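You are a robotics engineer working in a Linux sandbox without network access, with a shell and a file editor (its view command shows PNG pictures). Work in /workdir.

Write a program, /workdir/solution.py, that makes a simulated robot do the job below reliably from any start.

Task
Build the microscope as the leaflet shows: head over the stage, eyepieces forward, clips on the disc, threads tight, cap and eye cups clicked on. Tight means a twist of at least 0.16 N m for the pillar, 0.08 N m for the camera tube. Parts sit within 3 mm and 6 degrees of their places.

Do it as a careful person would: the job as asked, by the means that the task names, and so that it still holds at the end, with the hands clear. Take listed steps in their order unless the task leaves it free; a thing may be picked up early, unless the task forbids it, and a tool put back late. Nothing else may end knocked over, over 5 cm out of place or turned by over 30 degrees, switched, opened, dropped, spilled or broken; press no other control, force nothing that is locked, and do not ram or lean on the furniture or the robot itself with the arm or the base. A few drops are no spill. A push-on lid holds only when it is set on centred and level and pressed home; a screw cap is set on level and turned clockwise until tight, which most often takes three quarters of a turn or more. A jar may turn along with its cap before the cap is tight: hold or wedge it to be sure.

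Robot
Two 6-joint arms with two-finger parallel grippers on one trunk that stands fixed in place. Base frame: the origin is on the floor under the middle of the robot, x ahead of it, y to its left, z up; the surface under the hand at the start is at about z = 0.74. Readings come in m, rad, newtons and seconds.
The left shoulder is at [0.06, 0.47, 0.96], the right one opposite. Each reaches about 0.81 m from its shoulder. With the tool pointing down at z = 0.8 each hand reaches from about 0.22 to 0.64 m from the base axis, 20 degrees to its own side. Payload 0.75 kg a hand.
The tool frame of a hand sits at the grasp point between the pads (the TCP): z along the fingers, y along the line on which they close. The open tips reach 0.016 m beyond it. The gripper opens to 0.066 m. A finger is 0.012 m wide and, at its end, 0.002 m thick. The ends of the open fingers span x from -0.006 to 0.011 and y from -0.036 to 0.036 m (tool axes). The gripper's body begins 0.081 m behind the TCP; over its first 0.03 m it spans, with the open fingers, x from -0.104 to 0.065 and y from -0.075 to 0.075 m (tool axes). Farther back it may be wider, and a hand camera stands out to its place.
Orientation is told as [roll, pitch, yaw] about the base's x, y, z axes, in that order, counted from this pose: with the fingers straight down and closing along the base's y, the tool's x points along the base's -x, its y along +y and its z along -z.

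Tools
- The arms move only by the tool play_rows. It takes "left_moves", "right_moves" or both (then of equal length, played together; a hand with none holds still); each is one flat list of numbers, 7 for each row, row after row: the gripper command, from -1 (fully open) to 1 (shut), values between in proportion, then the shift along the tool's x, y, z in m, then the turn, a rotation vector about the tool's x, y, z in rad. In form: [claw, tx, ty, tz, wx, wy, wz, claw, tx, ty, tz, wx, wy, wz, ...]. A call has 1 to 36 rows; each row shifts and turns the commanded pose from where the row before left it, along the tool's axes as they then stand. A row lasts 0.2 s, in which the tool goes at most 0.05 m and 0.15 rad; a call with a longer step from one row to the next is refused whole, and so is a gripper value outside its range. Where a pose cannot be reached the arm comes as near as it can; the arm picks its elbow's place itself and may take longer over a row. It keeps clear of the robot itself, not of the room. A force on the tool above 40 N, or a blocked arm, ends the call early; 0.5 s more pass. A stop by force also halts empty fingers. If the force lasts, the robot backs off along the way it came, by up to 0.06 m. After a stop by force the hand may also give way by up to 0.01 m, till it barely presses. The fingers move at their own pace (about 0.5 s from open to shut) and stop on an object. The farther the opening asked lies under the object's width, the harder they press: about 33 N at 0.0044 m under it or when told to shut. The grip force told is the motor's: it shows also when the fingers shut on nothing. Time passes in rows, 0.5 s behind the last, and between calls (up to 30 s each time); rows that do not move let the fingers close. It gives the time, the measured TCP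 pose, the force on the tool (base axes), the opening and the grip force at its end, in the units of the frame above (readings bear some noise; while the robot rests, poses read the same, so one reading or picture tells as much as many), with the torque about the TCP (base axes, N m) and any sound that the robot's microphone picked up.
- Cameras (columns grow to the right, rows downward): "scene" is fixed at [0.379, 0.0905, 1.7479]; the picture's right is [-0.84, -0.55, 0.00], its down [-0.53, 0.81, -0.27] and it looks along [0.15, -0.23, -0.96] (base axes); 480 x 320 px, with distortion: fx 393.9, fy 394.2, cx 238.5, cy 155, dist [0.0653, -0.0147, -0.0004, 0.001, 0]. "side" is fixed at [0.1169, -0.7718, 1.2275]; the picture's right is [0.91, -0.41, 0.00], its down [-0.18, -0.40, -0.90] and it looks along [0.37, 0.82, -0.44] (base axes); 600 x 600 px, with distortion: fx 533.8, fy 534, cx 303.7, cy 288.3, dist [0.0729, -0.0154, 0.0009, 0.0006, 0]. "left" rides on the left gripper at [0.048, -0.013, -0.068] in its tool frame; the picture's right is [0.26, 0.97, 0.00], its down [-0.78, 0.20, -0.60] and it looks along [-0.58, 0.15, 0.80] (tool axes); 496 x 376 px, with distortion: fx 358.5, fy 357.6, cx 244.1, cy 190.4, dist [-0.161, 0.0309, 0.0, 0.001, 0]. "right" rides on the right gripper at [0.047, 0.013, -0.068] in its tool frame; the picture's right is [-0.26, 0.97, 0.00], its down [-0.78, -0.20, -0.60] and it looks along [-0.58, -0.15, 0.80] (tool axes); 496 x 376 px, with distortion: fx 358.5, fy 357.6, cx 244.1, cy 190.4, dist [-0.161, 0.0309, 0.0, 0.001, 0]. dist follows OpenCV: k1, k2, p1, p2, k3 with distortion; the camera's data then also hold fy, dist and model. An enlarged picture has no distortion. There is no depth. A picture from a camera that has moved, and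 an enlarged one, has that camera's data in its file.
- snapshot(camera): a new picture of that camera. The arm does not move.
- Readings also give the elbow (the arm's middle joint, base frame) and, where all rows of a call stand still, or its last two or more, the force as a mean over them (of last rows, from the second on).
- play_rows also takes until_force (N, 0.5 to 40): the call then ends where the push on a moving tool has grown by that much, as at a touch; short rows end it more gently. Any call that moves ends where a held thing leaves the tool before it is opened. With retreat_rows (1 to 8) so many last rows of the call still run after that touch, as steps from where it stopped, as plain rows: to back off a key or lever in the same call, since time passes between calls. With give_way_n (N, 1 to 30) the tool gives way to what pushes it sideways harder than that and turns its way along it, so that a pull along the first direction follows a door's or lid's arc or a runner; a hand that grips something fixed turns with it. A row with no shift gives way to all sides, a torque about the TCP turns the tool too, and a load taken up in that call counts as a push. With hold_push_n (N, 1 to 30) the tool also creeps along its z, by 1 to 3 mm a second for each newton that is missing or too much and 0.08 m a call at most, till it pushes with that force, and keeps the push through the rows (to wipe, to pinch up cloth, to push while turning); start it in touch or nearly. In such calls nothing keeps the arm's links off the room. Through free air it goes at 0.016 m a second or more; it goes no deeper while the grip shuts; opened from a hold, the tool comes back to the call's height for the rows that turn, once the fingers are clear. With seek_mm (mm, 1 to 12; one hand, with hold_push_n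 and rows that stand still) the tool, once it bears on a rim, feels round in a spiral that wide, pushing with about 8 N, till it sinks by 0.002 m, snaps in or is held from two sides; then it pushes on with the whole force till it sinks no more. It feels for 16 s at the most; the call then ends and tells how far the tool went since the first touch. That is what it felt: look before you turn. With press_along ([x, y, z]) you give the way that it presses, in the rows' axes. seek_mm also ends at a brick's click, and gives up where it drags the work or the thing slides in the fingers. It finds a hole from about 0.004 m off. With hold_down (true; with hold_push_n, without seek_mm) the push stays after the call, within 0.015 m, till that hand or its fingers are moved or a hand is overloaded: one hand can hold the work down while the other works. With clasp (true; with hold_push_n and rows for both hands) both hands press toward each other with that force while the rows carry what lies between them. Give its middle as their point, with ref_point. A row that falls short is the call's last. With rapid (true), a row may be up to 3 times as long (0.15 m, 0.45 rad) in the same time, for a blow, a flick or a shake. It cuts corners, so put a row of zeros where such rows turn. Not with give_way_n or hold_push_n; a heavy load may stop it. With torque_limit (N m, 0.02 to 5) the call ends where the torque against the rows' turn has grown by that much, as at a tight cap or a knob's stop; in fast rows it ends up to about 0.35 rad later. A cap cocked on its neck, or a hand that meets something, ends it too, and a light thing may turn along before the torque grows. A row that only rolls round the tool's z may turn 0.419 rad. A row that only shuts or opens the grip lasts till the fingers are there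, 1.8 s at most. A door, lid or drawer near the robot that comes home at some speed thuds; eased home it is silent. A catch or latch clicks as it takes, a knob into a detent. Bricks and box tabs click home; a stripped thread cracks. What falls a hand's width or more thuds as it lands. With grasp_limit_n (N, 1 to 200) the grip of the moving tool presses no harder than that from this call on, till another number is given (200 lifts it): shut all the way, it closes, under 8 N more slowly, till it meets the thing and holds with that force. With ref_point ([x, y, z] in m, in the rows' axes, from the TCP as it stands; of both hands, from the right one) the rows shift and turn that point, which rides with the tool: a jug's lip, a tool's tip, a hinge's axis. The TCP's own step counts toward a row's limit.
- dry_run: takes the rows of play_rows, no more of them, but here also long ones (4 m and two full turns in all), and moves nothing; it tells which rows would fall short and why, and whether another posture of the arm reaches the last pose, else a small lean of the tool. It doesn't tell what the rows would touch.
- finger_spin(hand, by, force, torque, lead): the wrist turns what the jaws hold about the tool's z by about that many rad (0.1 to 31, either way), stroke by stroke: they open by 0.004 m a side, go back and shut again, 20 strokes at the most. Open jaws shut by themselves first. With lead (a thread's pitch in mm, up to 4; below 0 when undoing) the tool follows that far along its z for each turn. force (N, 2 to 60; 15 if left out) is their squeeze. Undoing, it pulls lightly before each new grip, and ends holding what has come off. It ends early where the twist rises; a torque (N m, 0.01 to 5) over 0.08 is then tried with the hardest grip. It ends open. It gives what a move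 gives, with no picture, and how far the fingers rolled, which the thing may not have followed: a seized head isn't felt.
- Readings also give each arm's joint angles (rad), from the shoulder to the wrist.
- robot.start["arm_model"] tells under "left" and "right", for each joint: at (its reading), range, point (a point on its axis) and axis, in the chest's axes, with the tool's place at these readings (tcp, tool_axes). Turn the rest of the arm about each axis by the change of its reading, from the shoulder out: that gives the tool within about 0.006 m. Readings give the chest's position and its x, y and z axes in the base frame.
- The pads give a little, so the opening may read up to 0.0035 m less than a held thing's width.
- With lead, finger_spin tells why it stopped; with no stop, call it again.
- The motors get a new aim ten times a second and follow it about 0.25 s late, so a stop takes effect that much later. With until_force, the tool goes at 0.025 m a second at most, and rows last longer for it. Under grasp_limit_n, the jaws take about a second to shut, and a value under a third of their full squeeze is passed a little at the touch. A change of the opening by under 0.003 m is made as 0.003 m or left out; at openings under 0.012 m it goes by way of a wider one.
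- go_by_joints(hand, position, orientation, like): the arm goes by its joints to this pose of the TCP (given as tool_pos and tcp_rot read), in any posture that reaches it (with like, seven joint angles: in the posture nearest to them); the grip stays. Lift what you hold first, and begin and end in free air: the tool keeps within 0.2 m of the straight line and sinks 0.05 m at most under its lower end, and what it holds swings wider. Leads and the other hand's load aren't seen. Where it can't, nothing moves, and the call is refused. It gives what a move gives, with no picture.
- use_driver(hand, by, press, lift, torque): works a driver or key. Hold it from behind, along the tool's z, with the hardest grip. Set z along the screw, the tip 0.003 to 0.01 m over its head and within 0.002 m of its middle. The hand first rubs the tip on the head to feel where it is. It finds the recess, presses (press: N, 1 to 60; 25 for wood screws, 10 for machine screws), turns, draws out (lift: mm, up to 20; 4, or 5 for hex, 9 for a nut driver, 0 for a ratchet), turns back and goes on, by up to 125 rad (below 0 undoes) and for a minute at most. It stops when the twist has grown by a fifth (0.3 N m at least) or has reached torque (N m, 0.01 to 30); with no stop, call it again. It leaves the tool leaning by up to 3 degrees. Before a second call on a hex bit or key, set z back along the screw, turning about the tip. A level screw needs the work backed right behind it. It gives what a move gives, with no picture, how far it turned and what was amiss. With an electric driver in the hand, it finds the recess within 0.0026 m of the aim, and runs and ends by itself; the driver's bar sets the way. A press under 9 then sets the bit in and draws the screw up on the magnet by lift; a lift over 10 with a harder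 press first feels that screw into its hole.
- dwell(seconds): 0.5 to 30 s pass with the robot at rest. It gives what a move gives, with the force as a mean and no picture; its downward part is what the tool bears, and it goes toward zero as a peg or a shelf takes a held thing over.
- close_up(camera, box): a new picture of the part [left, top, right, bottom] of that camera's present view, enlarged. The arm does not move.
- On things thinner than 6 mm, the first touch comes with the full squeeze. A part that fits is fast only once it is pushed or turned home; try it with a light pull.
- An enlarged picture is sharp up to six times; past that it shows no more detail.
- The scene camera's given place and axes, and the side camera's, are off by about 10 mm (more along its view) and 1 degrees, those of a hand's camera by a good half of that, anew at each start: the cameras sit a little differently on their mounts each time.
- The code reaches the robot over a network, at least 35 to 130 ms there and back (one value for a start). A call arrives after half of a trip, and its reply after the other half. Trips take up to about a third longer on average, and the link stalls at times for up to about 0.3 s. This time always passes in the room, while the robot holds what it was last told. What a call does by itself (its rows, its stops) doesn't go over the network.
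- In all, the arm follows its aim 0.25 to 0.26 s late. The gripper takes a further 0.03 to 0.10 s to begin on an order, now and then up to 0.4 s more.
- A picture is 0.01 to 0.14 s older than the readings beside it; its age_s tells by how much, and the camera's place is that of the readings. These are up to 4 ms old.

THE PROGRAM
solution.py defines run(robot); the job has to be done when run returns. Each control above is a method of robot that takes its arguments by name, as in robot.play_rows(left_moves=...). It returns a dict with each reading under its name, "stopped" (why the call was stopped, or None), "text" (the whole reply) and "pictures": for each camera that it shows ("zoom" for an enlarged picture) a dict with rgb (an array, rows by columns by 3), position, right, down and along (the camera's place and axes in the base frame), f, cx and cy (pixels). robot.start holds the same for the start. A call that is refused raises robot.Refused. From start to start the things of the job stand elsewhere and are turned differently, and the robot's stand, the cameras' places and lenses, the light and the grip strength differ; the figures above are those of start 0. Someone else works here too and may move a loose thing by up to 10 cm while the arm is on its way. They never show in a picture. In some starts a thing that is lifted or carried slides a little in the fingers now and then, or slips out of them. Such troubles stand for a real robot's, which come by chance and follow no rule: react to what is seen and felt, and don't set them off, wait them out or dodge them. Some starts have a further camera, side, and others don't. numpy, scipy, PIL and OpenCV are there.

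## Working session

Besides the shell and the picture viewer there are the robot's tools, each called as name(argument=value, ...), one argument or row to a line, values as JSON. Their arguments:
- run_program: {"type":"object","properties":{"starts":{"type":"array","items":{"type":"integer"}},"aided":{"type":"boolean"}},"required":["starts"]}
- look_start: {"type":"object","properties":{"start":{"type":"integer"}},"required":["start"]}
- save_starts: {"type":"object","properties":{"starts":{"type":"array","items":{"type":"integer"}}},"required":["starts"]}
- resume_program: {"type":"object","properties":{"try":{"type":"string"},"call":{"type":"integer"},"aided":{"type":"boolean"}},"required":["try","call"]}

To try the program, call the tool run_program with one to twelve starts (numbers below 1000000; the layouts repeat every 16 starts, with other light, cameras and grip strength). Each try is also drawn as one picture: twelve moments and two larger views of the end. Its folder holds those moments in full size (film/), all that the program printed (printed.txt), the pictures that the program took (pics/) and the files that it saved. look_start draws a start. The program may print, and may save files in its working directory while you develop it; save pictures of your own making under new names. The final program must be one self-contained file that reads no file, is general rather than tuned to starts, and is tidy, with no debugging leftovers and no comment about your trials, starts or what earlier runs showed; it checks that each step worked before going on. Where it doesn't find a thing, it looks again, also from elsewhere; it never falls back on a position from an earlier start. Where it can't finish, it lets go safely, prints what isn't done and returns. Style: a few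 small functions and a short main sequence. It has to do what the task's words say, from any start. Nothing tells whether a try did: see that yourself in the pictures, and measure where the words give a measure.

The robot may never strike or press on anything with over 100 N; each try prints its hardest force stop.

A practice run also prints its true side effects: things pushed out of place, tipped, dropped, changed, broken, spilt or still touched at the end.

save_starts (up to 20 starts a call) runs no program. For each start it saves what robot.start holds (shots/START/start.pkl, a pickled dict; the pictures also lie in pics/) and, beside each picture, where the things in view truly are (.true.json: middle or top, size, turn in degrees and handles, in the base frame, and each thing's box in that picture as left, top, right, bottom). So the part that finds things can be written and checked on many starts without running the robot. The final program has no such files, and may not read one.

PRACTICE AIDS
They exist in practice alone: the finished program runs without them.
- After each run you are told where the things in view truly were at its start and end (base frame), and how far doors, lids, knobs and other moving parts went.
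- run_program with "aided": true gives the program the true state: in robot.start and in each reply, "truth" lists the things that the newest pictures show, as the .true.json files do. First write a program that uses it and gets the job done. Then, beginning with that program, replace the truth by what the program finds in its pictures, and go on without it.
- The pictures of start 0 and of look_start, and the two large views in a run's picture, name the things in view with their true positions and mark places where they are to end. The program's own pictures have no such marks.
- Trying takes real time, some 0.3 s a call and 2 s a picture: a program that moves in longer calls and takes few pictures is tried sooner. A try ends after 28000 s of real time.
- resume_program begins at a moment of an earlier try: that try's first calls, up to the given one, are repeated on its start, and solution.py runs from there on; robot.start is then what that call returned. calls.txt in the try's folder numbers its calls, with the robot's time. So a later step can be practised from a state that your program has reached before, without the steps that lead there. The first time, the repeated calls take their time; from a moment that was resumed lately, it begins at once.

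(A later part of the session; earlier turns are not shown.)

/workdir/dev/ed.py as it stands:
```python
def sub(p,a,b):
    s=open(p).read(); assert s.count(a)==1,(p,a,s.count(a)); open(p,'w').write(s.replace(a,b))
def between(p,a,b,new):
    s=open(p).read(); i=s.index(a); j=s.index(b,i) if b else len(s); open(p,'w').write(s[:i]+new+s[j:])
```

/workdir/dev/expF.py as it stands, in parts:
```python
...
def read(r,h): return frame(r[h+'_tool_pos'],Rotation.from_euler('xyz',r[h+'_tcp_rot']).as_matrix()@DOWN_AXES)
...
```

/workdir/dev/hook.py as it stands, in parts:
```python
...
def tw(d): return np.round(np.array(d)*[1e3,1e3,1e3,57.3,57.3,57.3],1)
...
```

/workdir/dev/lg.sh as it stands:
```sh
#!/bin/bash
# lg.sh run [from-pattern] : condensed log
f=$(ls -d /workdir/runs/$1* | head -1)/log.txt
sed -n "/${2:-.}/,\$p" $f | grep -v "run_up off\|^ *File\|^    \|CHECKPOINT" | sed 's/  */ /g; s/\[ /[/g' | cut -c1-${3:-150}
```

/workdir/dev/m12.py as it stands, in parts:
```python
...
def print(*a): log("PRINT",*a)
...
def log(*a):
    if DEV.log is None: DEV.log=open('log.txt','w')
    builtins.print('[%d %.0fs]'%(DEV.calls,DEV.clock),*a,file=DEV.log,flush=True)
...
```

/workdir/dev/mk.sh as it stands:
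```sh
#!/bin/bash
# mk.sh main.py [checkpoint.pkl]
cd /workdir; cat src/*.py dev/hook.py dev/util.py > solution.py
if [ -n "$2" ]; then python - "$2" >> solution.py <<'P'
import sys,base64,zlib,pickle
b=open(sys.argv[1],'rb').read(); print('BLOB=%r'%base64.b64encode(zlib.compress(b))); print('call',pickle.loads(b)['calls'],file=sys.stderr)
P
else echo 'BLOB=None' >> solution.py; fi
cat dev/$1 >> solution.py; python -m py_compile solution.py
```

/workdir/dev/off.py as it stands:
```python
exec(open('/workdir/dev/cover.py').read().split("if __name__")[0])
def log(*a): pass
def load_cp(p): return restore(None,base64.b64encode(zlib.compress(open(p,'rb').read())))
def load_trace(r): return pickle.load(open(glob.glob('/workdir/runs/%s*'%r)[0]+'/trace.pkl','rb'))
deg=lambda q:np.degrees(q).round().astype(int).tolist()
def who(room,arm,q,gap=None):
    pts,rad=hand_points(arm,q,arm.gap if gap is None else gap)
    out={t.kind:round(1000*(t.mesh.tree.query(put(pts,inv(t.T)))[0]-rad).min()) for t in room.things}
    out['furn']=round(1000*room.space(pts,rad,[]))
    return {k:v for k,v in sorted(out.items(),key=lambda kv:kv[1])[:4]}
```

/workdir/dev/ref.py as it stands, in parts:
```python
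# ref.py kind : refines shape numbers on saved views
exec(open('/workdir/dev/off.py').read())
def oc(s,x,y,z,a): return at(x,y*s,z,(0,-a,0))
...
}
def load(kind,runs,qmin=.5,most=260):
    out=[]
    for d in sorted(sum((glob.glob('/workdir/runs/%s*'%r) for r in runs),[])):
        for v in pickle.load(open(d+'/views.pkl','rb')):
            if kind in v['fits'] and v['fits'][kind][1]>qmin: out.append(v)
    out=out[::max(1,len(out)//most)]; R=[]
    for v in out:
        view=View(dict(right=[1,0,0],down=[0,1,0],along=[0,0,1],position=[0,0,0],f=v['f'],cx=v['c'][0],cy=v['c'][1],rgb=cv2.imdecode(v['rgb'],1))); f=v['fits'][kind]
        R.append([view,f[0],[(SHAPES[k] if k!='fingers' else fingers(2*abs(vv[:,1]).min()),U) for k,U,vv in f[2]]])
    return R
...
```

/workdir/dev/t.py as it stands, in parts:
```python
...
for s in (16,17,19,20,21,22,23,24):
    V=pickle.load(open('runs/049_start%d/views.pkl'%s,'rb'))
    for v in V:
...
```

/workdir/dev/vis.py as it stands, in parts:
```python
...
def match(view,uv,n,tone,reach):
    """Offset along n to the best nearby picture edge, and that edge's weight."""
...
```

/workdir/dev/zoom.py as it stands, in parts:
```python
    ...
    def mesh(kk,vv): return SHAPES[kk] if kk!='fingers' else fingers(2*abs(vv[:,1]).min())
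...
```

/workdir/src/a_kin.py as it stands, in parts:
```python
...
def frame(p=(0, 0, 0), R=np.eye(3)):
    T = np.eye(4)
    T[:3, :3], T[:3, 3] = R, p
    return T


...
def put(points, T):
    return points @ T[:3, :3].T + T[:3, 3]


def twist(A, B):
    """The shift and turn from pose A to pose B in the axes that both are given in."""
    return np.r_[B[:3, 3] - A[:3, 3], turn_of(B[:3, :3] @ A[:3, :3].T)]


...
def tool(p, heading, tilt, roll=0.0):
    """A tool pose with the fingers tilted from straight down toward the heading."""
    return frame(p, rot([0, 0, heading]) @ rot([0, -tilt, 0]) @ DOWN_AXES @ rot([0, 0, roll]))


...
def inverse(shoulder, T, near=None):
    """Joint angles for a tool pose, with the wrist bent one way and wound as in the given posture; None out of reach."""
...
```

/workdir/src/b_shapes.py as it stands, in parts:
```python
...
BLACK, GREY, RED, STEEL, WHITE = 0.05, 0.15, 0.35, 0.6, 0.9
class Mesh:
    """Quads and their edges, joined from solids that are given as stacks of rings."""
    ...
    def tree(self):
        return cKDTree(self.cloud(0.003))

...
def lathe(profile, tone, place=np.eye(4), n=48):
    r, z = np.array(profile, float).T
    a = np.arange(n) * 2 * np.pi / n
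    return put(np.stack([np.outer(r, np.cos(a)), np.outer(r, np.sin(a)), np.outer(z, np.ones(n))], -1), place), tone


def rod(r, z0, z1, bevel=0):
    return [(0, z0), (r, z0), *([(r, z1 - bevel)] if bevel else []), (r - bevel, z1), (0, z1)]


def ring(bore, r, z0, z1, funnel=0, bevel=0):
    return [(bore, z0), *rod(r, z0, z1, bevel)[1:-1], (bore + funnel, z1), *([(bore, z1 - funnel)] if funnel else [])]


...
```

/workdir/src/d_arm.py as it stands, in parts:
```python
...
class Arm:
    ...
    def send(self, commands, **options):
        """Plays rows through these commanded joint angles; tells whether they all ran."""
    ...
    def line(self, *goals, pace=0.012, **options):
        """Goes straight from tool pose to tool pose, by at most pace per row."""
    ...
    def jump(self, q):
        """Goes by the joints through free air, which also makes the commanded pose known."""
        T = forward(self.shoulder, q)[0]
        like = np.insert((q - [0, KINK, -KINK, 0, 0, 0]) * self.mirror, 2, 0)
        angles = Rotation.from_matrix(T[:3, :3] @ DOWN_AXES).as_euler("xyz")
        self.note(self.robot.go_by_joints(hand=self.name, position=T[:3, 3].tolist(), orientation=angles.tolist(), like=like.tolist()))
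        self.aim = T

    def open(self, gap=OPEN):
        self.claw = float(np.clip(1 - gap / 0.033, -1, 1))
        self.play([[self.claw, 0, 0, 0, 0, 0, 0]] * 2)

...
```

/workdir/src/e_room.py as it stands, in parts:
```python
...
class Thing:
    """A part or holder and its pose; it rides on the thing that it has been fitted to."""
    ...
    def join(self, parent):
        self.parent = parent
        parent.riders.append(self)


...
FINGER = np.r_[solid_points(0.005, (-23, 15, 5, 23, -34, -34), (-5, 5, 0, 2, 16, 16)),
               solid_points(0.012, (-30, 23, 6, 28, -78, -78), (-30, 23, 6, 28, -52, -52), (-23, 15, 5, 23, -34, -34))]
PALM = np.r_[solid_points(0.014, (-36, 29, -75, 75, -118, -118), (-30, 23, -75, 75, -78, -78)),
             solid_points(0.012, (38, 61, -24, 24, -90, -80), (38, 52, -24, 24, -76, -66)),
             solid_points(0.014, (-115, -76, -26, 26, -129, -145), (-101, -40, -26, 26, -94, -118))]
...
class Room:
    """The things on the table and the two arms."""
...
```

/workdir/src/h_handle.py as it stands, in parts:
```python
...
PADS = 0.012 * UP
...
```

View /workdir/pics/a.png

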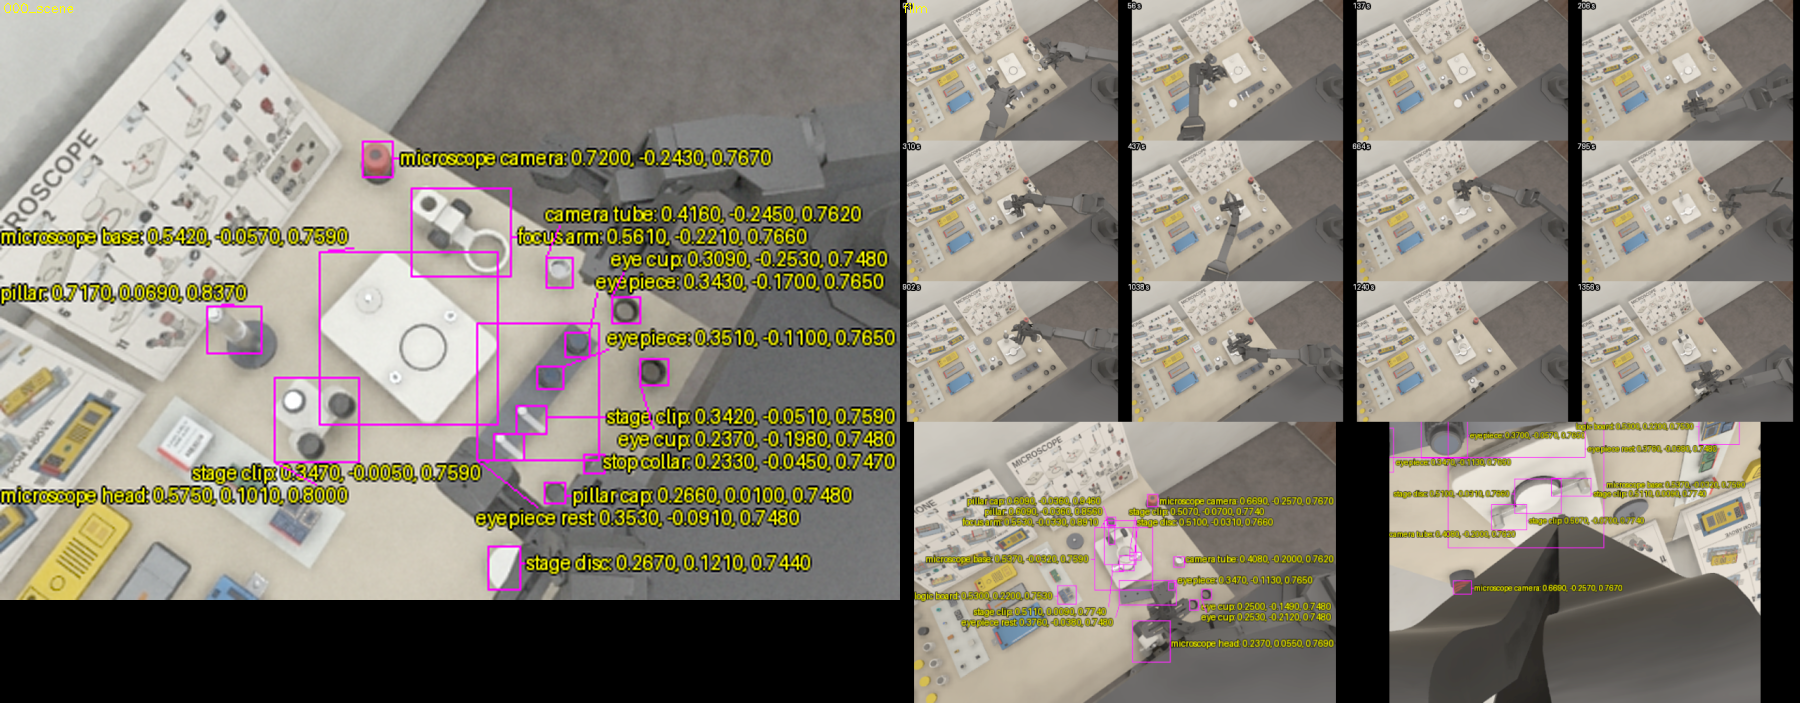

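```bash
cd /workdir; python - <<'E'
exec(open('/workdir/dev/off.py').read())
import matplotlib; matplotlib.use('Agg'); import matplotlib.pyplot as plt
fig,ax=plt.subplots(4,2,figsize=(18,10))
for r,s in enumerate((19,20,21,22)):
    tr=load_trace('049_start%d'%s)
    for c,name in enumerate(('right','left')):
        A=np.array([[t[0],*np.degrees(t[5]-t[4])] for t in tr if t[2]==name and t[4] is not None])
        for j in range(3): ax[r,c].plot(A[:,0],A[:,1+j],'.',ms=3,label=str(j))
        ax[r,c].set_ylim(-3,5); ax[r,c].grid(); ax[r,c].set_title('%d %s'%(s,name))
plt.tight_layout(); plt.savefig('pics/a.png',dpi=90)
E
```

```text
Traceback (most recent call last):
  File "<stdin>", line 2, in <module>
ModuleNotFoundError: No module named 'matplotlib'
```

View /workdir/pics/a.png

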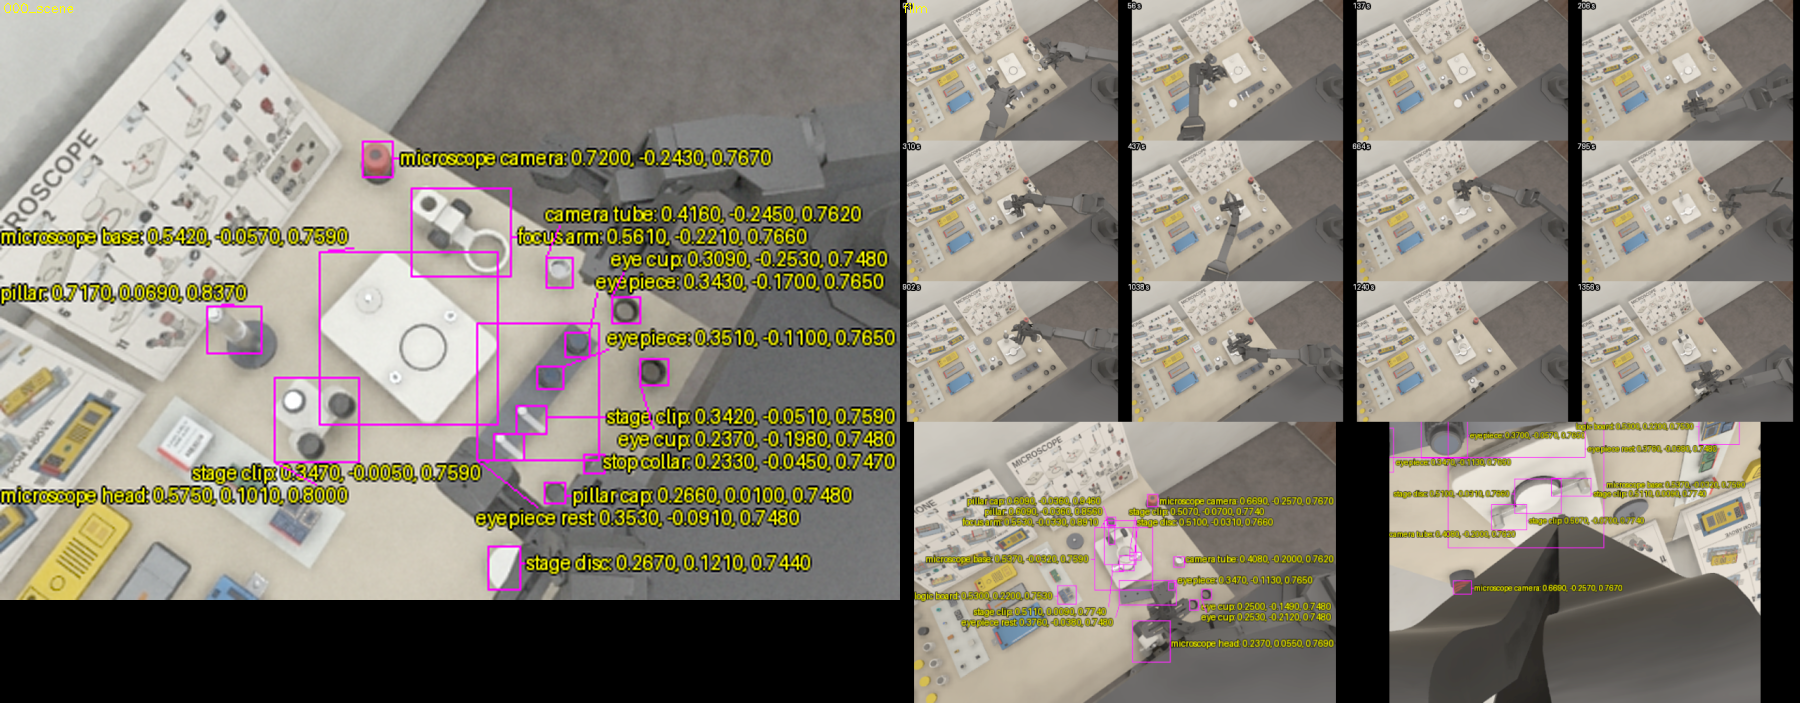

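```bash
cd /workdir; cat > dev/lagplot.py <<'E'
exec(open('/workdir/dev/off.py').read())
rows=[]
for s in sys.argv[1:]:
    tr=load_trace(s); im=np.full((240,1800,3),255,np.uint8)
    for y in range(-3,6): cv2.line(im,(0,150-30*y),(1800,150-30*y),(220,220,220) if y else (0,0,0),1)
    for x in range(0,1800,100): cv2.putText(im,str(x),(x,235),0,.35,(0,0,0))
    for t in tr:
        if t[4] is None: continue
        for j,col in enumerate([(255,0,0),(0,160,0),(0,0,255)]):
            cv2.circle(im,(t[0],int(150-30*np.degrees(t[5]-t[4])[j])),1 if t[2]=='right' else 3,col,-1 if t[2]=='right' else 1)
    rows.append(im)
cv2.imwrite('pics/a.png',np.vstack(rows))
E
python dev/lagplot.py 049_start19 049_start20 049_start21 049_start22
```

```text
(no output)
```

View /workdir/pics/a.png

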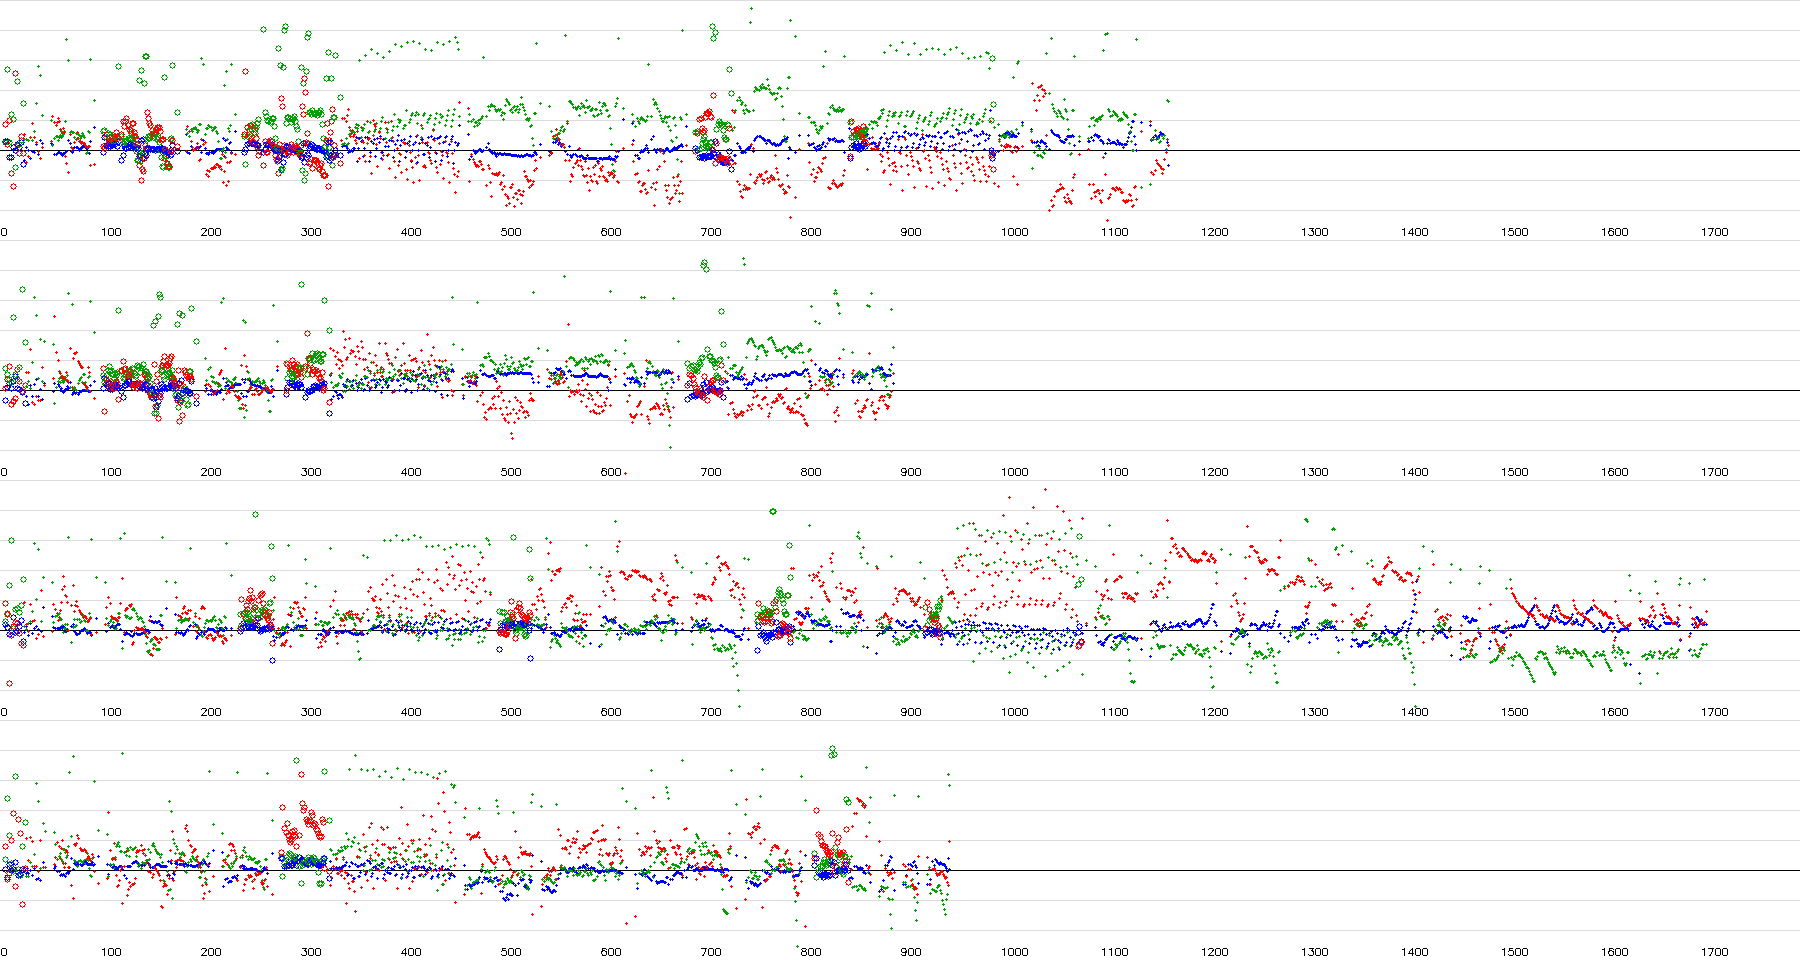

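```bash
cd /workdir; cat > dev/m13.py <<'E'
def main(robot):
    room=Room(robot); arm=room.arms[0]
    A=inverse(arm.shoulder,tool([.4,-.2,1.0],.6,.4)); B=inverse(arm.shoulder,tool([.3,-.45,1.05],.1,.1,1.0)); C=inverse(arm.shoulder,tool([.45,-.25,1.0],1.0,.7,.5))
    def leg(*qs):
        p=[]
        for a,b in zip(qs,qs[1:]): p+=list(np.linspace(a,b,10)[1:])
        arm.send(p)
    for rep in range(2):
        arm.jump(A); print('jump',tw(twist(arm.aim,arm.reading)))
        for k in range(10):
            leg(A,B,C,A,B,C,A); print(k,tw(twist(arm.aim,arm.reading)))
    arm.jump(A); print('jump',tw(twist(arm.aim,arm.reading))); print(arm.reply['text'][:300])
    leg(A,B,C,A); print(tw(twist(arm.aim,arm.reading)))
    t=arm.reply['clock']; arm.jump(A); print('jump',tw(twist(arm.aim,arm.reading)),arm.reply['clock']-t)
E
bash dev/mk.sh m13.py
```

```text
(no output)
```

run_program(
  starts=[0],
)

```text
start 0: the program ran to its end; ended at 396 s after 66 calls; force stops 0; side effects: none; picture: runs/050_start0/film.png
truly, at the start (base frame, m): microscope base middle [0.542, -0.057, 0.759], turned -98.0 degrees; stage disc middle [0.267, 0.121, 0.744], turned -103.0 degrees; stage clip middle [0.347, -0.005, 0.759], turned 173.0 degrees; stage clip middle [0.342, -0.051, 0.759], turned 173.0 degrees; stop collar middle [0.233, -0.045, 0.747], turned -81.0 degrees; focus arm middle [0.561, -0.221, 0.766], turned -92.0 degrees; microscope head middle [0.575, 0.101, 0.8], turned -93.0 degrees; eyepiece middle [0.351, -0.11, 0.765], turned -97.0 degrees; eyepiece middle [0.343, -0.17, 0.765], turned -97.0 degrees; microscope camera middle [0.72, -0.243, 0.767], turned -67.0 degrees; pillar middle [0.717, 0.069, 0.837], turned -96.0 degrees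; pillar cap middle [0.266, 0.01, 0.748], turned -94.0 degrees; eye cup middle [0.237, -0.198, 0.748], turned -116.0 degrees; eye cup middle [0.309, -0.253, 0.748], turned -84.0 degrees; camera tube middle [0.416, -0.245, 0.762], turned -88.0 degrees; eyepiece rest middle [0.353, -0.091, 0.748], turned -97.0 degrees
truly, at the end (base frame, m): microscope base middle [0.542, -0.057, 0.759], turned -98.0 degrees; stage disc middle [0.267, 0.121, 0.744], turned -103.0 degrees; stage clip middle [0.347, -0.005, 0.759], turned 173.0 degrees; stage clip middle [0.342, -0.051, 0.759], turned 173.0 degrees; stop collar middle [0.233, -0.045, 0.747], turned -81.0 degrees; focus arm middle [0.561, -0.221, 0.766], turned -92.0 degrees; microscope head middle [0.575, 0.101, 0.8], turned -93.0 degrees; eyepiece middle [0.351, -0.11, 0.765], turned -97.0 degrees; eyepiece middle [0.343, -0.17, 0.765], turned -97.0 degrees; microscope camera middle [0.72, -0.243, 0.767], turned -67.0 degrees; pillar middle [0.717, 0.069, 0.837], turned -96.0 degrees; pillar cap middle [0.266, 0.01, 0.748], turned -94.0 degrees; eye cup middle [0.237, -0.198, 0.748], turned -116.0 degrees; eye cup middle [0.309, -0.253, 0.748], turned -84.0 degrees; camera tube middle [0.416, -0.245, 0.762], turned -88.0 degrees; eyepiece rest middle [0.353, -0.091, 0.748], turned -97.0 degrees
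jump [ -0.3   1.2 -15.5  -1.5   2.2   0. ]
0 [-0.9 -2.4 -5.1 -0.3  0.8 -0. ]
1 [-2.9 -3.  -7.2 -0.3  0.8  0.1]
2 [-3.2 -2.3 -5.9 -0.5  0.7  0.3]
3 [-3.2 -2.6 -4.7 -0.3  0.8  0.2]
4 [-3.4 -2.6 -4.5 -0.4  0.6  0.5]
5 [-4.4 -1.5 -4.9 -0.3  0.6  0.4]
6 [-4.9 -0.2 -4.8 -0.4  0.6  0.5]
7 [-2.8 -1.6 -3.1 -0.2  0.5  0.7]
8 [-4.5  0.1 -3.4 -0.1  0.7  0.9]
9 [-3.9 -1.1 -2.8 -0.1  0.5  0.9]
jump [-2.3 -1.9 -3.9 -0.5  0.4  0.4]
0 [-2.7 -2.3 -5.6 -0.3  0.8 -0.1]
1 [-1.7 -2.8 -5.8 -0.2  0.8  0.2]
2 [-2.4 -1.3 -4.8 -0.1  0.7  0.2]
3 [-1.3 -2.6 -3.7 -0.2  0.8  0.4]
4 [-2.8 -2.2 -3.3 -0.2  0.6  0.4]
5 [-3.9 -1.8 -4.7 -0.3  0.8  0.4]
6 [-1.9 -1.6 -4.5 -0.3  0.7  0.6]
7 [-3.9 -2.2 -2.2 -0.3  0.6  0.6]
8 [-4.2 -1.6 -2.5 -0.2  0.8  0.6]
9 [-4.  -1.6 -2.3 -0.2  0.6  0.8]
jump [-2.  -1.4 -3.3 -0.4  0.3  0.3]
clock: 385.0
left_tool_pos: [0.2797, 0.0774, 1.0781]
left_tcp_rot: [0.009, 0.002, -0.004]
left_ft_force: [0.2, -0.2, 0.2]
left_torque: [0.02, 0.03, 0.01]
left_finger_gap: 0.0659
left_gripper_force: 0.1
left_joint angles: [1.061, 0.342, 0.0, 1.044, -0.002, 1.765, 1.058]
left_elbow: [0.1359, 0.333, 1.
[-2.  -3.7 -6.1 -0.4  0.7  0. ]
jump [-1.8 -3.3 -6.2 -0.6  0.7  0.1] 0.8000000000000114
```

```bash
cd /workdir
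for s in 19 20 21; do bash dev/lg.sh 049_start$s "STEP head" 130 | sed '/STEP camera tube/,$d' | grep "plan\|hold\|drive\|OFFSET\|ASKEW" ; done; python - <<'E'
exec(open('/workdir/dev/off.py').read())
h=Thing('head',np.eye(4))
for pt in [(4,0,70),(8,0,66),(8,0,72),(12,0,70),(12,0,76),(16,0,66),(16,0,72),(16,0,77),(19,0,75)]:
    out=[]
    for roll in (0,np.pi):
      for tilt in range(0,40,5):
        T=tool(np.array(pt)/1000,0,np.radians(tilt),roll)@frame(-PADS); sp=[]
        for gap in (.066,.057):
            f=FINGER[FINGER[:,2]<.004]+[0,gap/2,0]; f=f[put(f,T)[:,0]<.0]
            P=put(np.r_[f,PALM],T); sp.append(h.mesh.tree.query(P)[0].min()*1000)
        out.append('%.0f'%min(sp))
      out.append('|')
    print(pt,' '.join(out))
E
```

```text
[694 945s] plan head SPOT L15^ h0 [-41 66 37 14 63 141] [-71 42 84 22 48 105] cost 0.6 cpu 5.8
[714 985s] hold head v86 q0.67 [0.1 -0.5 -0.1 -0.4 -0.3 0.3] gap 57.7
[717 992s] hold head v87 q0.68 [0.1 -0.1 -0. -0.1 -0. 0.2] gap 57.7
[727 1003s] drive 5 of 8.0 2 N got 0.3 [0.8 0.3 -0.3 -0.1 -0.1 -0. ] F [0.1 0.9 4.2] 
[729 1006s] plan head direct R25^ h0 [75 59 52 -26 68 -84] [47 49 53 -10 56 -151] cost 1.7 cpu 3.7
[752 1052s] hold head v91 q0.69 [0.6 0. 0. -0.1 -0.6 0.1] gap 57.7
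[758 1064s] hold head v92 q0.67 [0.1 0.1 -0. 0.1 -0.1 -0.1] gap 57.7
[787 1091s] drive 26 of 46.9 10 N got 45.8 [1.8 0.1 -45.6 0.6 -0.4 0.1] F [-2.7 -1. 1.8] 
[791 1098s] OFFSET head [0.2 -0.4 0.5 0.1 -0.2 0.9]
[796 1113s] ASKEW [0.7 0.4 -1.1 0. -1.4 0.2] right [28.44 -27.56] 75.0 False
[686 892s] plan head SPOT L15^ h0 [-40 63 43 12 61 137] [-70 43 82 20 52 95] cost 0.6 cpu 6.1
[705 929s] hold head v87 q0.70 [1.1 -0.2 0.4 -0.1 -0.5 0. ] gap 57.8
[708 935s] hold head v88 q0.65 [0.1 -0.2 -0.2 -0.1 -0.2 0. ] gap 57.8
[719 946s] drive 6 of 8.0 2 N got 1.2 [-0.3 -0.6 -0.6 -0.1 -0.4 -0.1] F [-1.1 0.1 2.4] 
[721 949s] plan head direct R25^ h0 [79 57 57 -32 59 -90] [51 48 55 -17 51 -151] cost 1.5 cpu 3.9
[745 997s] hold head v92 q0.60 [-0.8 0.1 0.1 -0. -1. -0.6] gap 57.8
[750 1006s] hold head v93 q0.62 [-0.1 -0. -0.3 0. -0. -0.1] gap 57.8
[760 1016s] hold head v94 q0.63 [-0.1 0. -0.1 0. -0. 0. ] gap 57.8
[770 1026s] hold head v95 q0.63 [0. 0.1 -0.1 0. -0.1 -0. ] gap 57.8
[808 1057s] drive 30 of 45.9 10 N got 44.8 [2.1 3.8 -44. 0.7 -0. 0.1] F [-2.5 1.3 0.3] 
[812 1064s] OFFSET head [-0.1 0.5 1.5 -0. -0.5 -0.2]
[816 1075s] ASKEW [1.8 2.1 -1.8 0.3 -1.5 -0. ] right [29.05 -26.95] 80.0 False
[840 1107s] ASKEW [1.1 -0.2 -0.9 0.3 -1.4 -0.5] right [29.05 -26.95] 80.0 False
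[756 1030s] plan head SPOT L15 h0 [-48 58 53 18 62 -72] [-70 56 56 8 51 -19] cost 1.1 cpu 5.1
[774 1058s] hold head v105 q0.59 [-0.7 0.1 -0.3 0.2 0.4 -0. ] gap 57.8
[777 1064s] hold head v106 q0.70 [0. 0.1 0. 0. -0. 0.1] gap 57.8
[787 1075s] drive 6 of 8.0 2 N got 1.8 [-0.5 0.5 -1.8 -0. -0.1 0.1] F [0.1 0. 3.6] 
[789 1078s] plan head direct R25^ h0 [70 52 67 -21 77 -49] [42 51 49 -9 57 -160] cost 1.9 cpu 3.1
[810 1116s] hold head v110 q0.76 [-0.4 1. 1.5 -0.8 -0.8 -0.5] gap 57.8
[815 1127s] hold head v111 q0.71 [0. -0.1 -0.2 -0. -0.1 -0. ] gap 57.8
[829 1140s] drive 10 of 47.1 10 N got 47.5 [0.4 0.5 -46.8 0.4 -0.8 0.2] F [-0.3 1.2 5. ] 
[833 1146s] OFFSET head [0.8 -1.6 1.6 0.9 -0.1 0.1]
[837 1157s] ASKEW [0.9 -4.1 -0.6 0.4 -1.1 0.5] right [23.84 -24.16] 85.0 False
[864 1198s] ASKEW [0.9 -0.1 -0.8 -0. -1.2 -0.6] right [23.84 -24.16] 85.0 False
(4, 0, 70) 1 1 0 1 1 1 0 0 | 0 1 1 1 0 0 0 1 |
(8, 0, 66) 2 1 1 1 1 1 1 0 | 1 0 1 0 0 1 0 0 |
(8, 0, 72) 2 2 2 2 1 0 1 0 | 2 2 1 0 1 0 0 1 |
(12, 0, 70) 15 11 4 2 2 1 1 0 | 2 2 2 2 1 1 0 1 |
(12, 0, 76) 18 14 9 4 2 2 1 1 | 7 2 2 2 1 1 1 0 |
(16, 0, 66) 26 15 7 6 2 1 1 1 | 11 8 5 2 0 1 1 1 |
(16, 0, 72) 29 18 13 10 3 2 1 0 | 14 11 7 2 2 1 0 0 |
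(16, 0, 77) 32 21 15 12 7 6 2 1 | 16 13 10 4 3 2 1 1 |
(19, 0, 75) 33 28 19 14 11 5 2 1 | 20 15 12 9 6 2 1 0 |
```

```bash
cd /workdir; cat > dev/ru.py <<'E'
import glob,re,sys,numpy as np
R=[];F=[]
for d in sorted(glob.glob('runs/%s*'%sys.argv[1])):
    for l in open(d+'/log.txt'):
        m=re.match(r'\[(\d+) .*run_up off \[(.*?)\]',l)
        if m: R.append([int(m[1]),*map(float,m[2].split())])
R=np.array(R)
for a,b in ((0,200),(200,500),(500,900),(900,3000)):
    x=R[(R[:,0]>=a)&(R[:,0]<b)]
    if len(x): print(a,len(x),'xy pct 50/90/100',np.percentile(np.hypot(x[:,1],x[:,2]),[50,90,100]).round(1),'z',np.percentile(x[:,3],[0,10,50,90,100]).round(1))
E
python dev/ru.py 049; bash dev/lg.sh 049_start21 "STEP left eye cup" 120 | grep -v "NOT SEEN\|route None" | head -64
```

```text
0 82 xy pct 50/90/100 [1.2 2.  3.2] z [-4.4 -2.2 -0.4  1.1  2.8]
200 83 xy pct 50/90/100 [1.3 2.7 7.1] z [-7.7 -2.6 -0.6  0.9  9.5]
500 78 xy pct 50/90/100 [1.8 3.8 6.2] z [-10.6  -5.2  -1.    3.4   5.9]
900 38 xy pct 50/90/100 [2.  4.4 7.7] z [-6.1 -3.5  0.2  3.4  7. ]
[1341 1876s] ==== STEP left eye cup
[1350 1881s] plan cup direct R30^ h0 [46 46 97 19 64 21] [43 38 60 12 55 90] cost 0.8 cpu 2.6
[1353 1890s] locate cup v175 q0.70 [-2.4 -0.3 1.9 -0. 0. 0. ] at [225.6 -203.3 741.9]
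[1355 1892s] locate cup v176 q0.74 [2.4 -0.5 0.9 -0. 0. -0. ] at [228. -203.8 742.8]
[1364 1899s] feed 8 miss [-0.4 0. -0. ] [-0.5 0.6 -0.6] F [1.5 0.3 1.4]
[1368 1903s] hold cup v177 q0.63 [1.1 0. 1.2 -0.3 -0.6 -0. ] gap 34.4
[1370 1909s] hold cup v178 q0.62 [0.1 -0.1 -0. -0.1 -0.1 -0.1] gap 34.4
[1370 1909s] locate eyepiece v178 q0.60 [-2.9 -1.6 -0.9 -0.2 -0.5 -0.1] at [487.7 -48. 930.2]
[1375 1915s] feed 3 miss [4.6 1.5 -5.8] [-0.2 0.2 -0.7] F [-3.7 -2.9 -1.1]
[1377 1917s] hold cup v179 q0.59 [-0.2 -0. 0.3 -0.1 0.1 -0.1] gap 34.0
[1377 1917s] locate eyepiece v179 q0.66 [1.1 -0.1 1.2 0. 0. 0. ] at [488.7 -48.1 931.4]
[1384 1924s] feed 7 miss [0.4 0.6 2.1] [-0. 0.3 -0.6] F [-3.8 -2.9 -0.6]
[1388 1928s] feed 3 miss [5.4 1.8 -4.6] [-0.1 -0. -0.6] F [-4.2 -3.6 -1.4]
[1390 1930s] hold cup v180 q0.59 [-0. -0. -0. -0.1 0. -0. ] gap 34.0
[1390 1930s] locate eyepiece v180 q0.64 [0.1 0.4 0.3 -0. 0. -0. ] at [488.9 -47.7 931.7]
[1396 1935s] feed 6 miss [-0.4 -0.2 0.3] [-0.3 0.1 -0.5] F [-2.7 -2.2 -0.7]
[1406 1943s] drive 10 of 6.5 5 N got 5.3 [3.1 3.6 -4.1 0.7 -0.5 1. ] F [-5. -3.7 -0.1] 
[1416 1951s] TEXT heard: snap
[1417 1952s] drive 11 of 6.4 25 N got 3.6 [2.1 5.4 -2.8 0.8 0.1 0.7] F [-4. -4.3 0. ] CLICK
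[1420 1956s] locate eyepiece v181 q0.20 [0. 0. 0. 0. -0. -0.] at [488.9 -47.7 931.7]
[1420 1956s] locate cup v181 q0.35 [0.5 3.5 1.9 -0.9 0.5 -0.5] at [471.1 -44. 963.5]
[1420 1956s] OFFSET cup [1.4 3.5 1.4 -1. 0.5 0. ]
[1422 1956s] TRUE eyepiece [478. -38. 919.] yaw 27.0 tilt 31 z [0.919, 0.978]
[1422 1956s] TRUE eyepiece [474. -98. 921.] yaw 9.0 tilt 31 z [0.921, 0.977]
[1422 1956s] TRUE cup [466. -37. 949.] yaw -70.0 tilt 31 z [0.949, 0.988]
[1422 1956s] TRUE cup [293. -220. 740.] yaw 20.0 tilt 0 z [0.74, 0.757]
[1422 1956s] ==== STEP right eye cup
[1431 1962s] plan cup direct R20^ h0 [48 46 93 -1 62 -3] [42 34 65 -1 59 82] cost 0.7 cpu 2.5
[1434 1972s] locate cup v182 q0.73 [0.4 -2.1 1.8 -0. 0. 0. ] at [293.4 -222.1 741.8]
[1436 1974s] locate cup v183 q0.75 [-0. 1.4 0.6 -0. -0. 0. ] at [293.4 -220.7 742.4]
[1445 1982s] feed 8 miss [-0.5 0.7 0.7] [-0.2 -0.2 -0.3] F [0.5 1.8 2. ]
[1448 1985s] STOPPED play_rows stopped in row 1 (right hand): the held thing left the tool; the commanded pose is now th
[1448 1985s] PRINT right eye cup: the cup slipped out of the fingers
[1459 1996s] plan cup direct R20^ h0 [47 45 93 -1 62 -3] [42 34 65 -1 59 82] cost 0.7 cpu 2.5
[1460 2000s] route 3 cpu 6.1
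[1462 2012s] locate cup v184 q0.72 [0.8 0.5 1.3 -0. 0. -0. ] at [295.7 -222. 742.5]
[1464 2014s] locate cup v185 q0.75 [-0.6 -0.3 -0.1 -0. -0. -0. ] at [295. -222.2 742.3]
[1474 2023s] feed 9 miss [0.1 -0. -0.6] [-0.5 0.7 -0.1] F [1.8 0.3 1.4]
[1477 2026s] STOPPED play_rows stopped in row 1 (right hand): the held thing left the tool; the commanded pose is now th
[1477 2026s] PRINT right eye cup: the cup slipped out of the fingers
[1488 2035s] MOVED cup [295.3 -220.5 748.6] -> [296. -219. 740.] dyaw 150.6 tilt 0
[1488 2035s] plan cup direct R20^ h0 [48 46 92 -1 62 -3] [42 34 65 -1 59 82] cost 0.7 cpu 2.5
[1491 2044s] locate cup v186 q0.72 [0.7 0.3 2.2 -0. 0. -0. ] at [296.7 -218.7 742.2]
[1493 2047s] locate cup v187 q0.73 [-1.5 -1.6 0.2 -0. -0. 0. ] at [295.3 -220.2 742.4]
[1503 2055s] feed 9 miss [0.5 0.8 1.1] [0. -0.4 -0. ] F [1.4 0.6 2. ]
[1505 2057s] STOPPED play_rows stopped in row 2 (right hand): the held thing left the tool; the commanded pose is now th
[1507 2059s] hold cup v188 q0.59 [0.9 0.7 -1.3 0.6 -0.1 0. ] gap 34.2
[1509 2066s] hold cup v189 q0.53 [0. -0. 0. -0. -0.1 -0. ] gap 34.2
[1509 2066s] locate eyepiece v189 q0.38 [1.9 3.2 1. -0.3 0.1 -0.2] at [491.9 -102.7 931.9]
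[1515 2073s] feed 4 miss [2.7 -0.2 -5.8] [-0.6 0.5 0.2] F [-3.7 -2.1 0.2]
[1517 2075s] hold cup v190 q0.62 [-1.3 0.7 1.7 -0.1 -0.1 -0.1] gap 34.9
[1517 2075s] locate eyepiece v190 q0.13 [0. 0. 0. 0. -0. 0.] at [491.9 -102.7 931.9]
[1534 2089s] feed 17 miss [-2. -5.4 -3.5] [-1.4 0.8 -0.1] F [-10.1 -4.8 7.7]
[1539 2095s] feed 4 miss [2.5 0.5 -5.5] [-0.3 0.3 0.1] F [-4.1 -3.3 -0.9]
[1541 2096s] hold cup v191 q0.64 [-0.3 0. 0.4 -0.1 0.1 -0. ] gap 34.9
[1541 2096s] locate eyepiece v191 q0.11 [0. 0. 0. 0. -0. 0.] at [491.9 -102.7 931.9]
[1555 2108s] feed 14 miss [-3.2 -3.1 -2. ] [-1.1 0.6 -0.3] F [-7.7 -3.6 5.4]
[1560 2113s] feed 4 miss [3.3 0.1 -5.7] [-0.2 0.4 0.1] F [-2.9 -1.4 -0.3]
[1562 2115s] hold cup v192 q0.56 [-1.8 1.5 -0.5 5.2 7.7 3.2] gap 34.9
[1562 2115s] locate eyepiece v192 q0.21 [0. 0. 0. 0. -0. 0.] at [491.9 -102.7 931.9]
[1572 2124s] feed 10 miss [-0.6 -2. -0.7] [-5.6 -7.2 -3.6] F [-6.2 -2.6 3. ]
[1577 2130s] feed 4 miss [3.6 1. -6.2] [-0.3 0.3 0.3] F [-2.4 -2.6 -0.5]
[1579 2131s] hold cup v193 q0.55 [-0. 0.1 0. 0.1 0.1 0. ] gap 34.9
[1579 2131s] locate eyepiece v193 q0.14 [0. 0. 0. 0. -0. 0.] at [491.9 -102.7 931.9]
```

```bash
cd /workdir; python - <<'E'
exec(open('dev/ed.py').read())
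sub('dev/ref.py',"}\ndef load","""'cup':(dict(bi=12.4,r0=15.8,z1=7.5,z2=9.3,ri=15.9,z3=14.6,r3=13.5,z4=9.1,h=16.9),lambda p:Mesh(lathe([(p['bi'],0),(p['r0'],0),(p['r0'],p['z1']),(18,p['z2']),(18,p['h']),(p['ri'],p['h']),(p['r3'],p['z3']),(p['r3'],p['z4']),(p['bi'],p['z4'])],BLACK))),
'eyepiece':(dict(r0=11.5,z0=19,z1=35,r2=12,z2=42,r3=11,r4=9),lambda p:Mesh(lathe([(0,0),(p['r0'],0),(p['r0'],p['z0']),(14.9,p['z0']),(14.9,p['z1']),(p['r2'],p['z1']),(p['r2'],p['z2']),(p['r3'],43),(p['r4'],43),(0,43)],[STEEL]*2+[BLACK]*6+[GREY]*2))),
'camera':(dict(r0=11.5,z0=18,z1=48,r2=18,r3=9),lambda p:Mesh(lathe([(0,0),(p['r0'],0),(p['r0'],p['z0']),(20,p['z0']),(20,p['z1']),(p['r2'],50),(p['r3'],50),(0,50)],[BLACK]*2+[RED]*4+[BLACK]*2))),
'tube':(dict(z1=43.5,r1=14.6,r2=13.2,r3=12,z3=43.7,z4=22,h=45),lambda p:Mesh(lathe([(0,0),(15.1,0),(15.1,p['z1']),(p['r1'],p['h']),(p['r2'],p['h']),(p['r3'],p['z3']),(p['r3'],p['z4']),(0,p['z4'])],STEEL))),
'cap':(dict(h=16,b=3),lambda p:Mesh(lathe(rod(13,0,p['h'],p['b']),BLACK))),
'collar':(dict(h=14,b=11.5,f=1.2),lambda p:Mesh(lathe(ring(p['b'],19,0,p['h'],p['f']),BLACK))),
'disc':(dict(h=8.3),lambda p:Mesh(lathe(rod(28,.5,p['h']),WHITE))),
}
def load""")
E
(for k in cup camera cap; do echo $k $(python dev/ref.py $k 049 04[0-8] | sed -n '1p;2p;$p'); done > /tmp/r1.txt) & for k in eyepiece tube collar disc; do echo $k $(python dev/ref.py $k 049 04[0-8] | sed -n '1p;2p;$p'); done; wait; cat /tmp/r1.txt; python dev/zoom.py a 049_start 75 3 21:175 21:176 21:177 21:179 21:183 21:190 21:181:cup 21:189:eyepiece
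```

```text
eyepiece 53 views q 0.633 r0 11.5 z0 18.6 z1 34.9 r2 12.1 z2 41.8 r3 11.1 r4 9.0 q 0.645 r0 11.6 z0 18.4 z1 35.1 r2 12.2 z2 41.8 r3 11.2 r4 9.1
tube 34 views q 0.812 z1 43.3 r1 14.8 r2 13.3 r3 12.1 z3 43.5 z4 22.0 h 44.5 q 0.835 z1 42.9 r1 15.1 r2 13.5 r3 12.3 z3 42.8 z4 21.3 h 43.9
collar 52 views q 0.769 h 13.6 b 11.5 f 1.1 q 0.785 h 13.0 b 11.5 f 1.1
disc 79 views q 0.845 h 8.3 q 0.850 h 8.2
cup 74 views q 0.669 bi 12.4 r0 16.2 z1 7.5 z2 8.2 ri 15.9 z3 14.0 r3 13.4 z4 8.4 h 16.1 q 0.684 bi 12.4 r0 16.3 z1 7.5 z2 7.8 ri 15.9 z3 13.5 r3 13.5 z4 8.0 h 15.6
camera 36 views q 0.829 r0 11.5 z0 19.1 z1 47.7 r2 18.0 r3 9.0 q 0.860 r0 11.5 z0 19.8 z1 47.8 r2 18.0 r3 9.0
cap 27 views q 0.818 h 15.8 b 2.9 q 0.828 h 15.8 b 2.9
```

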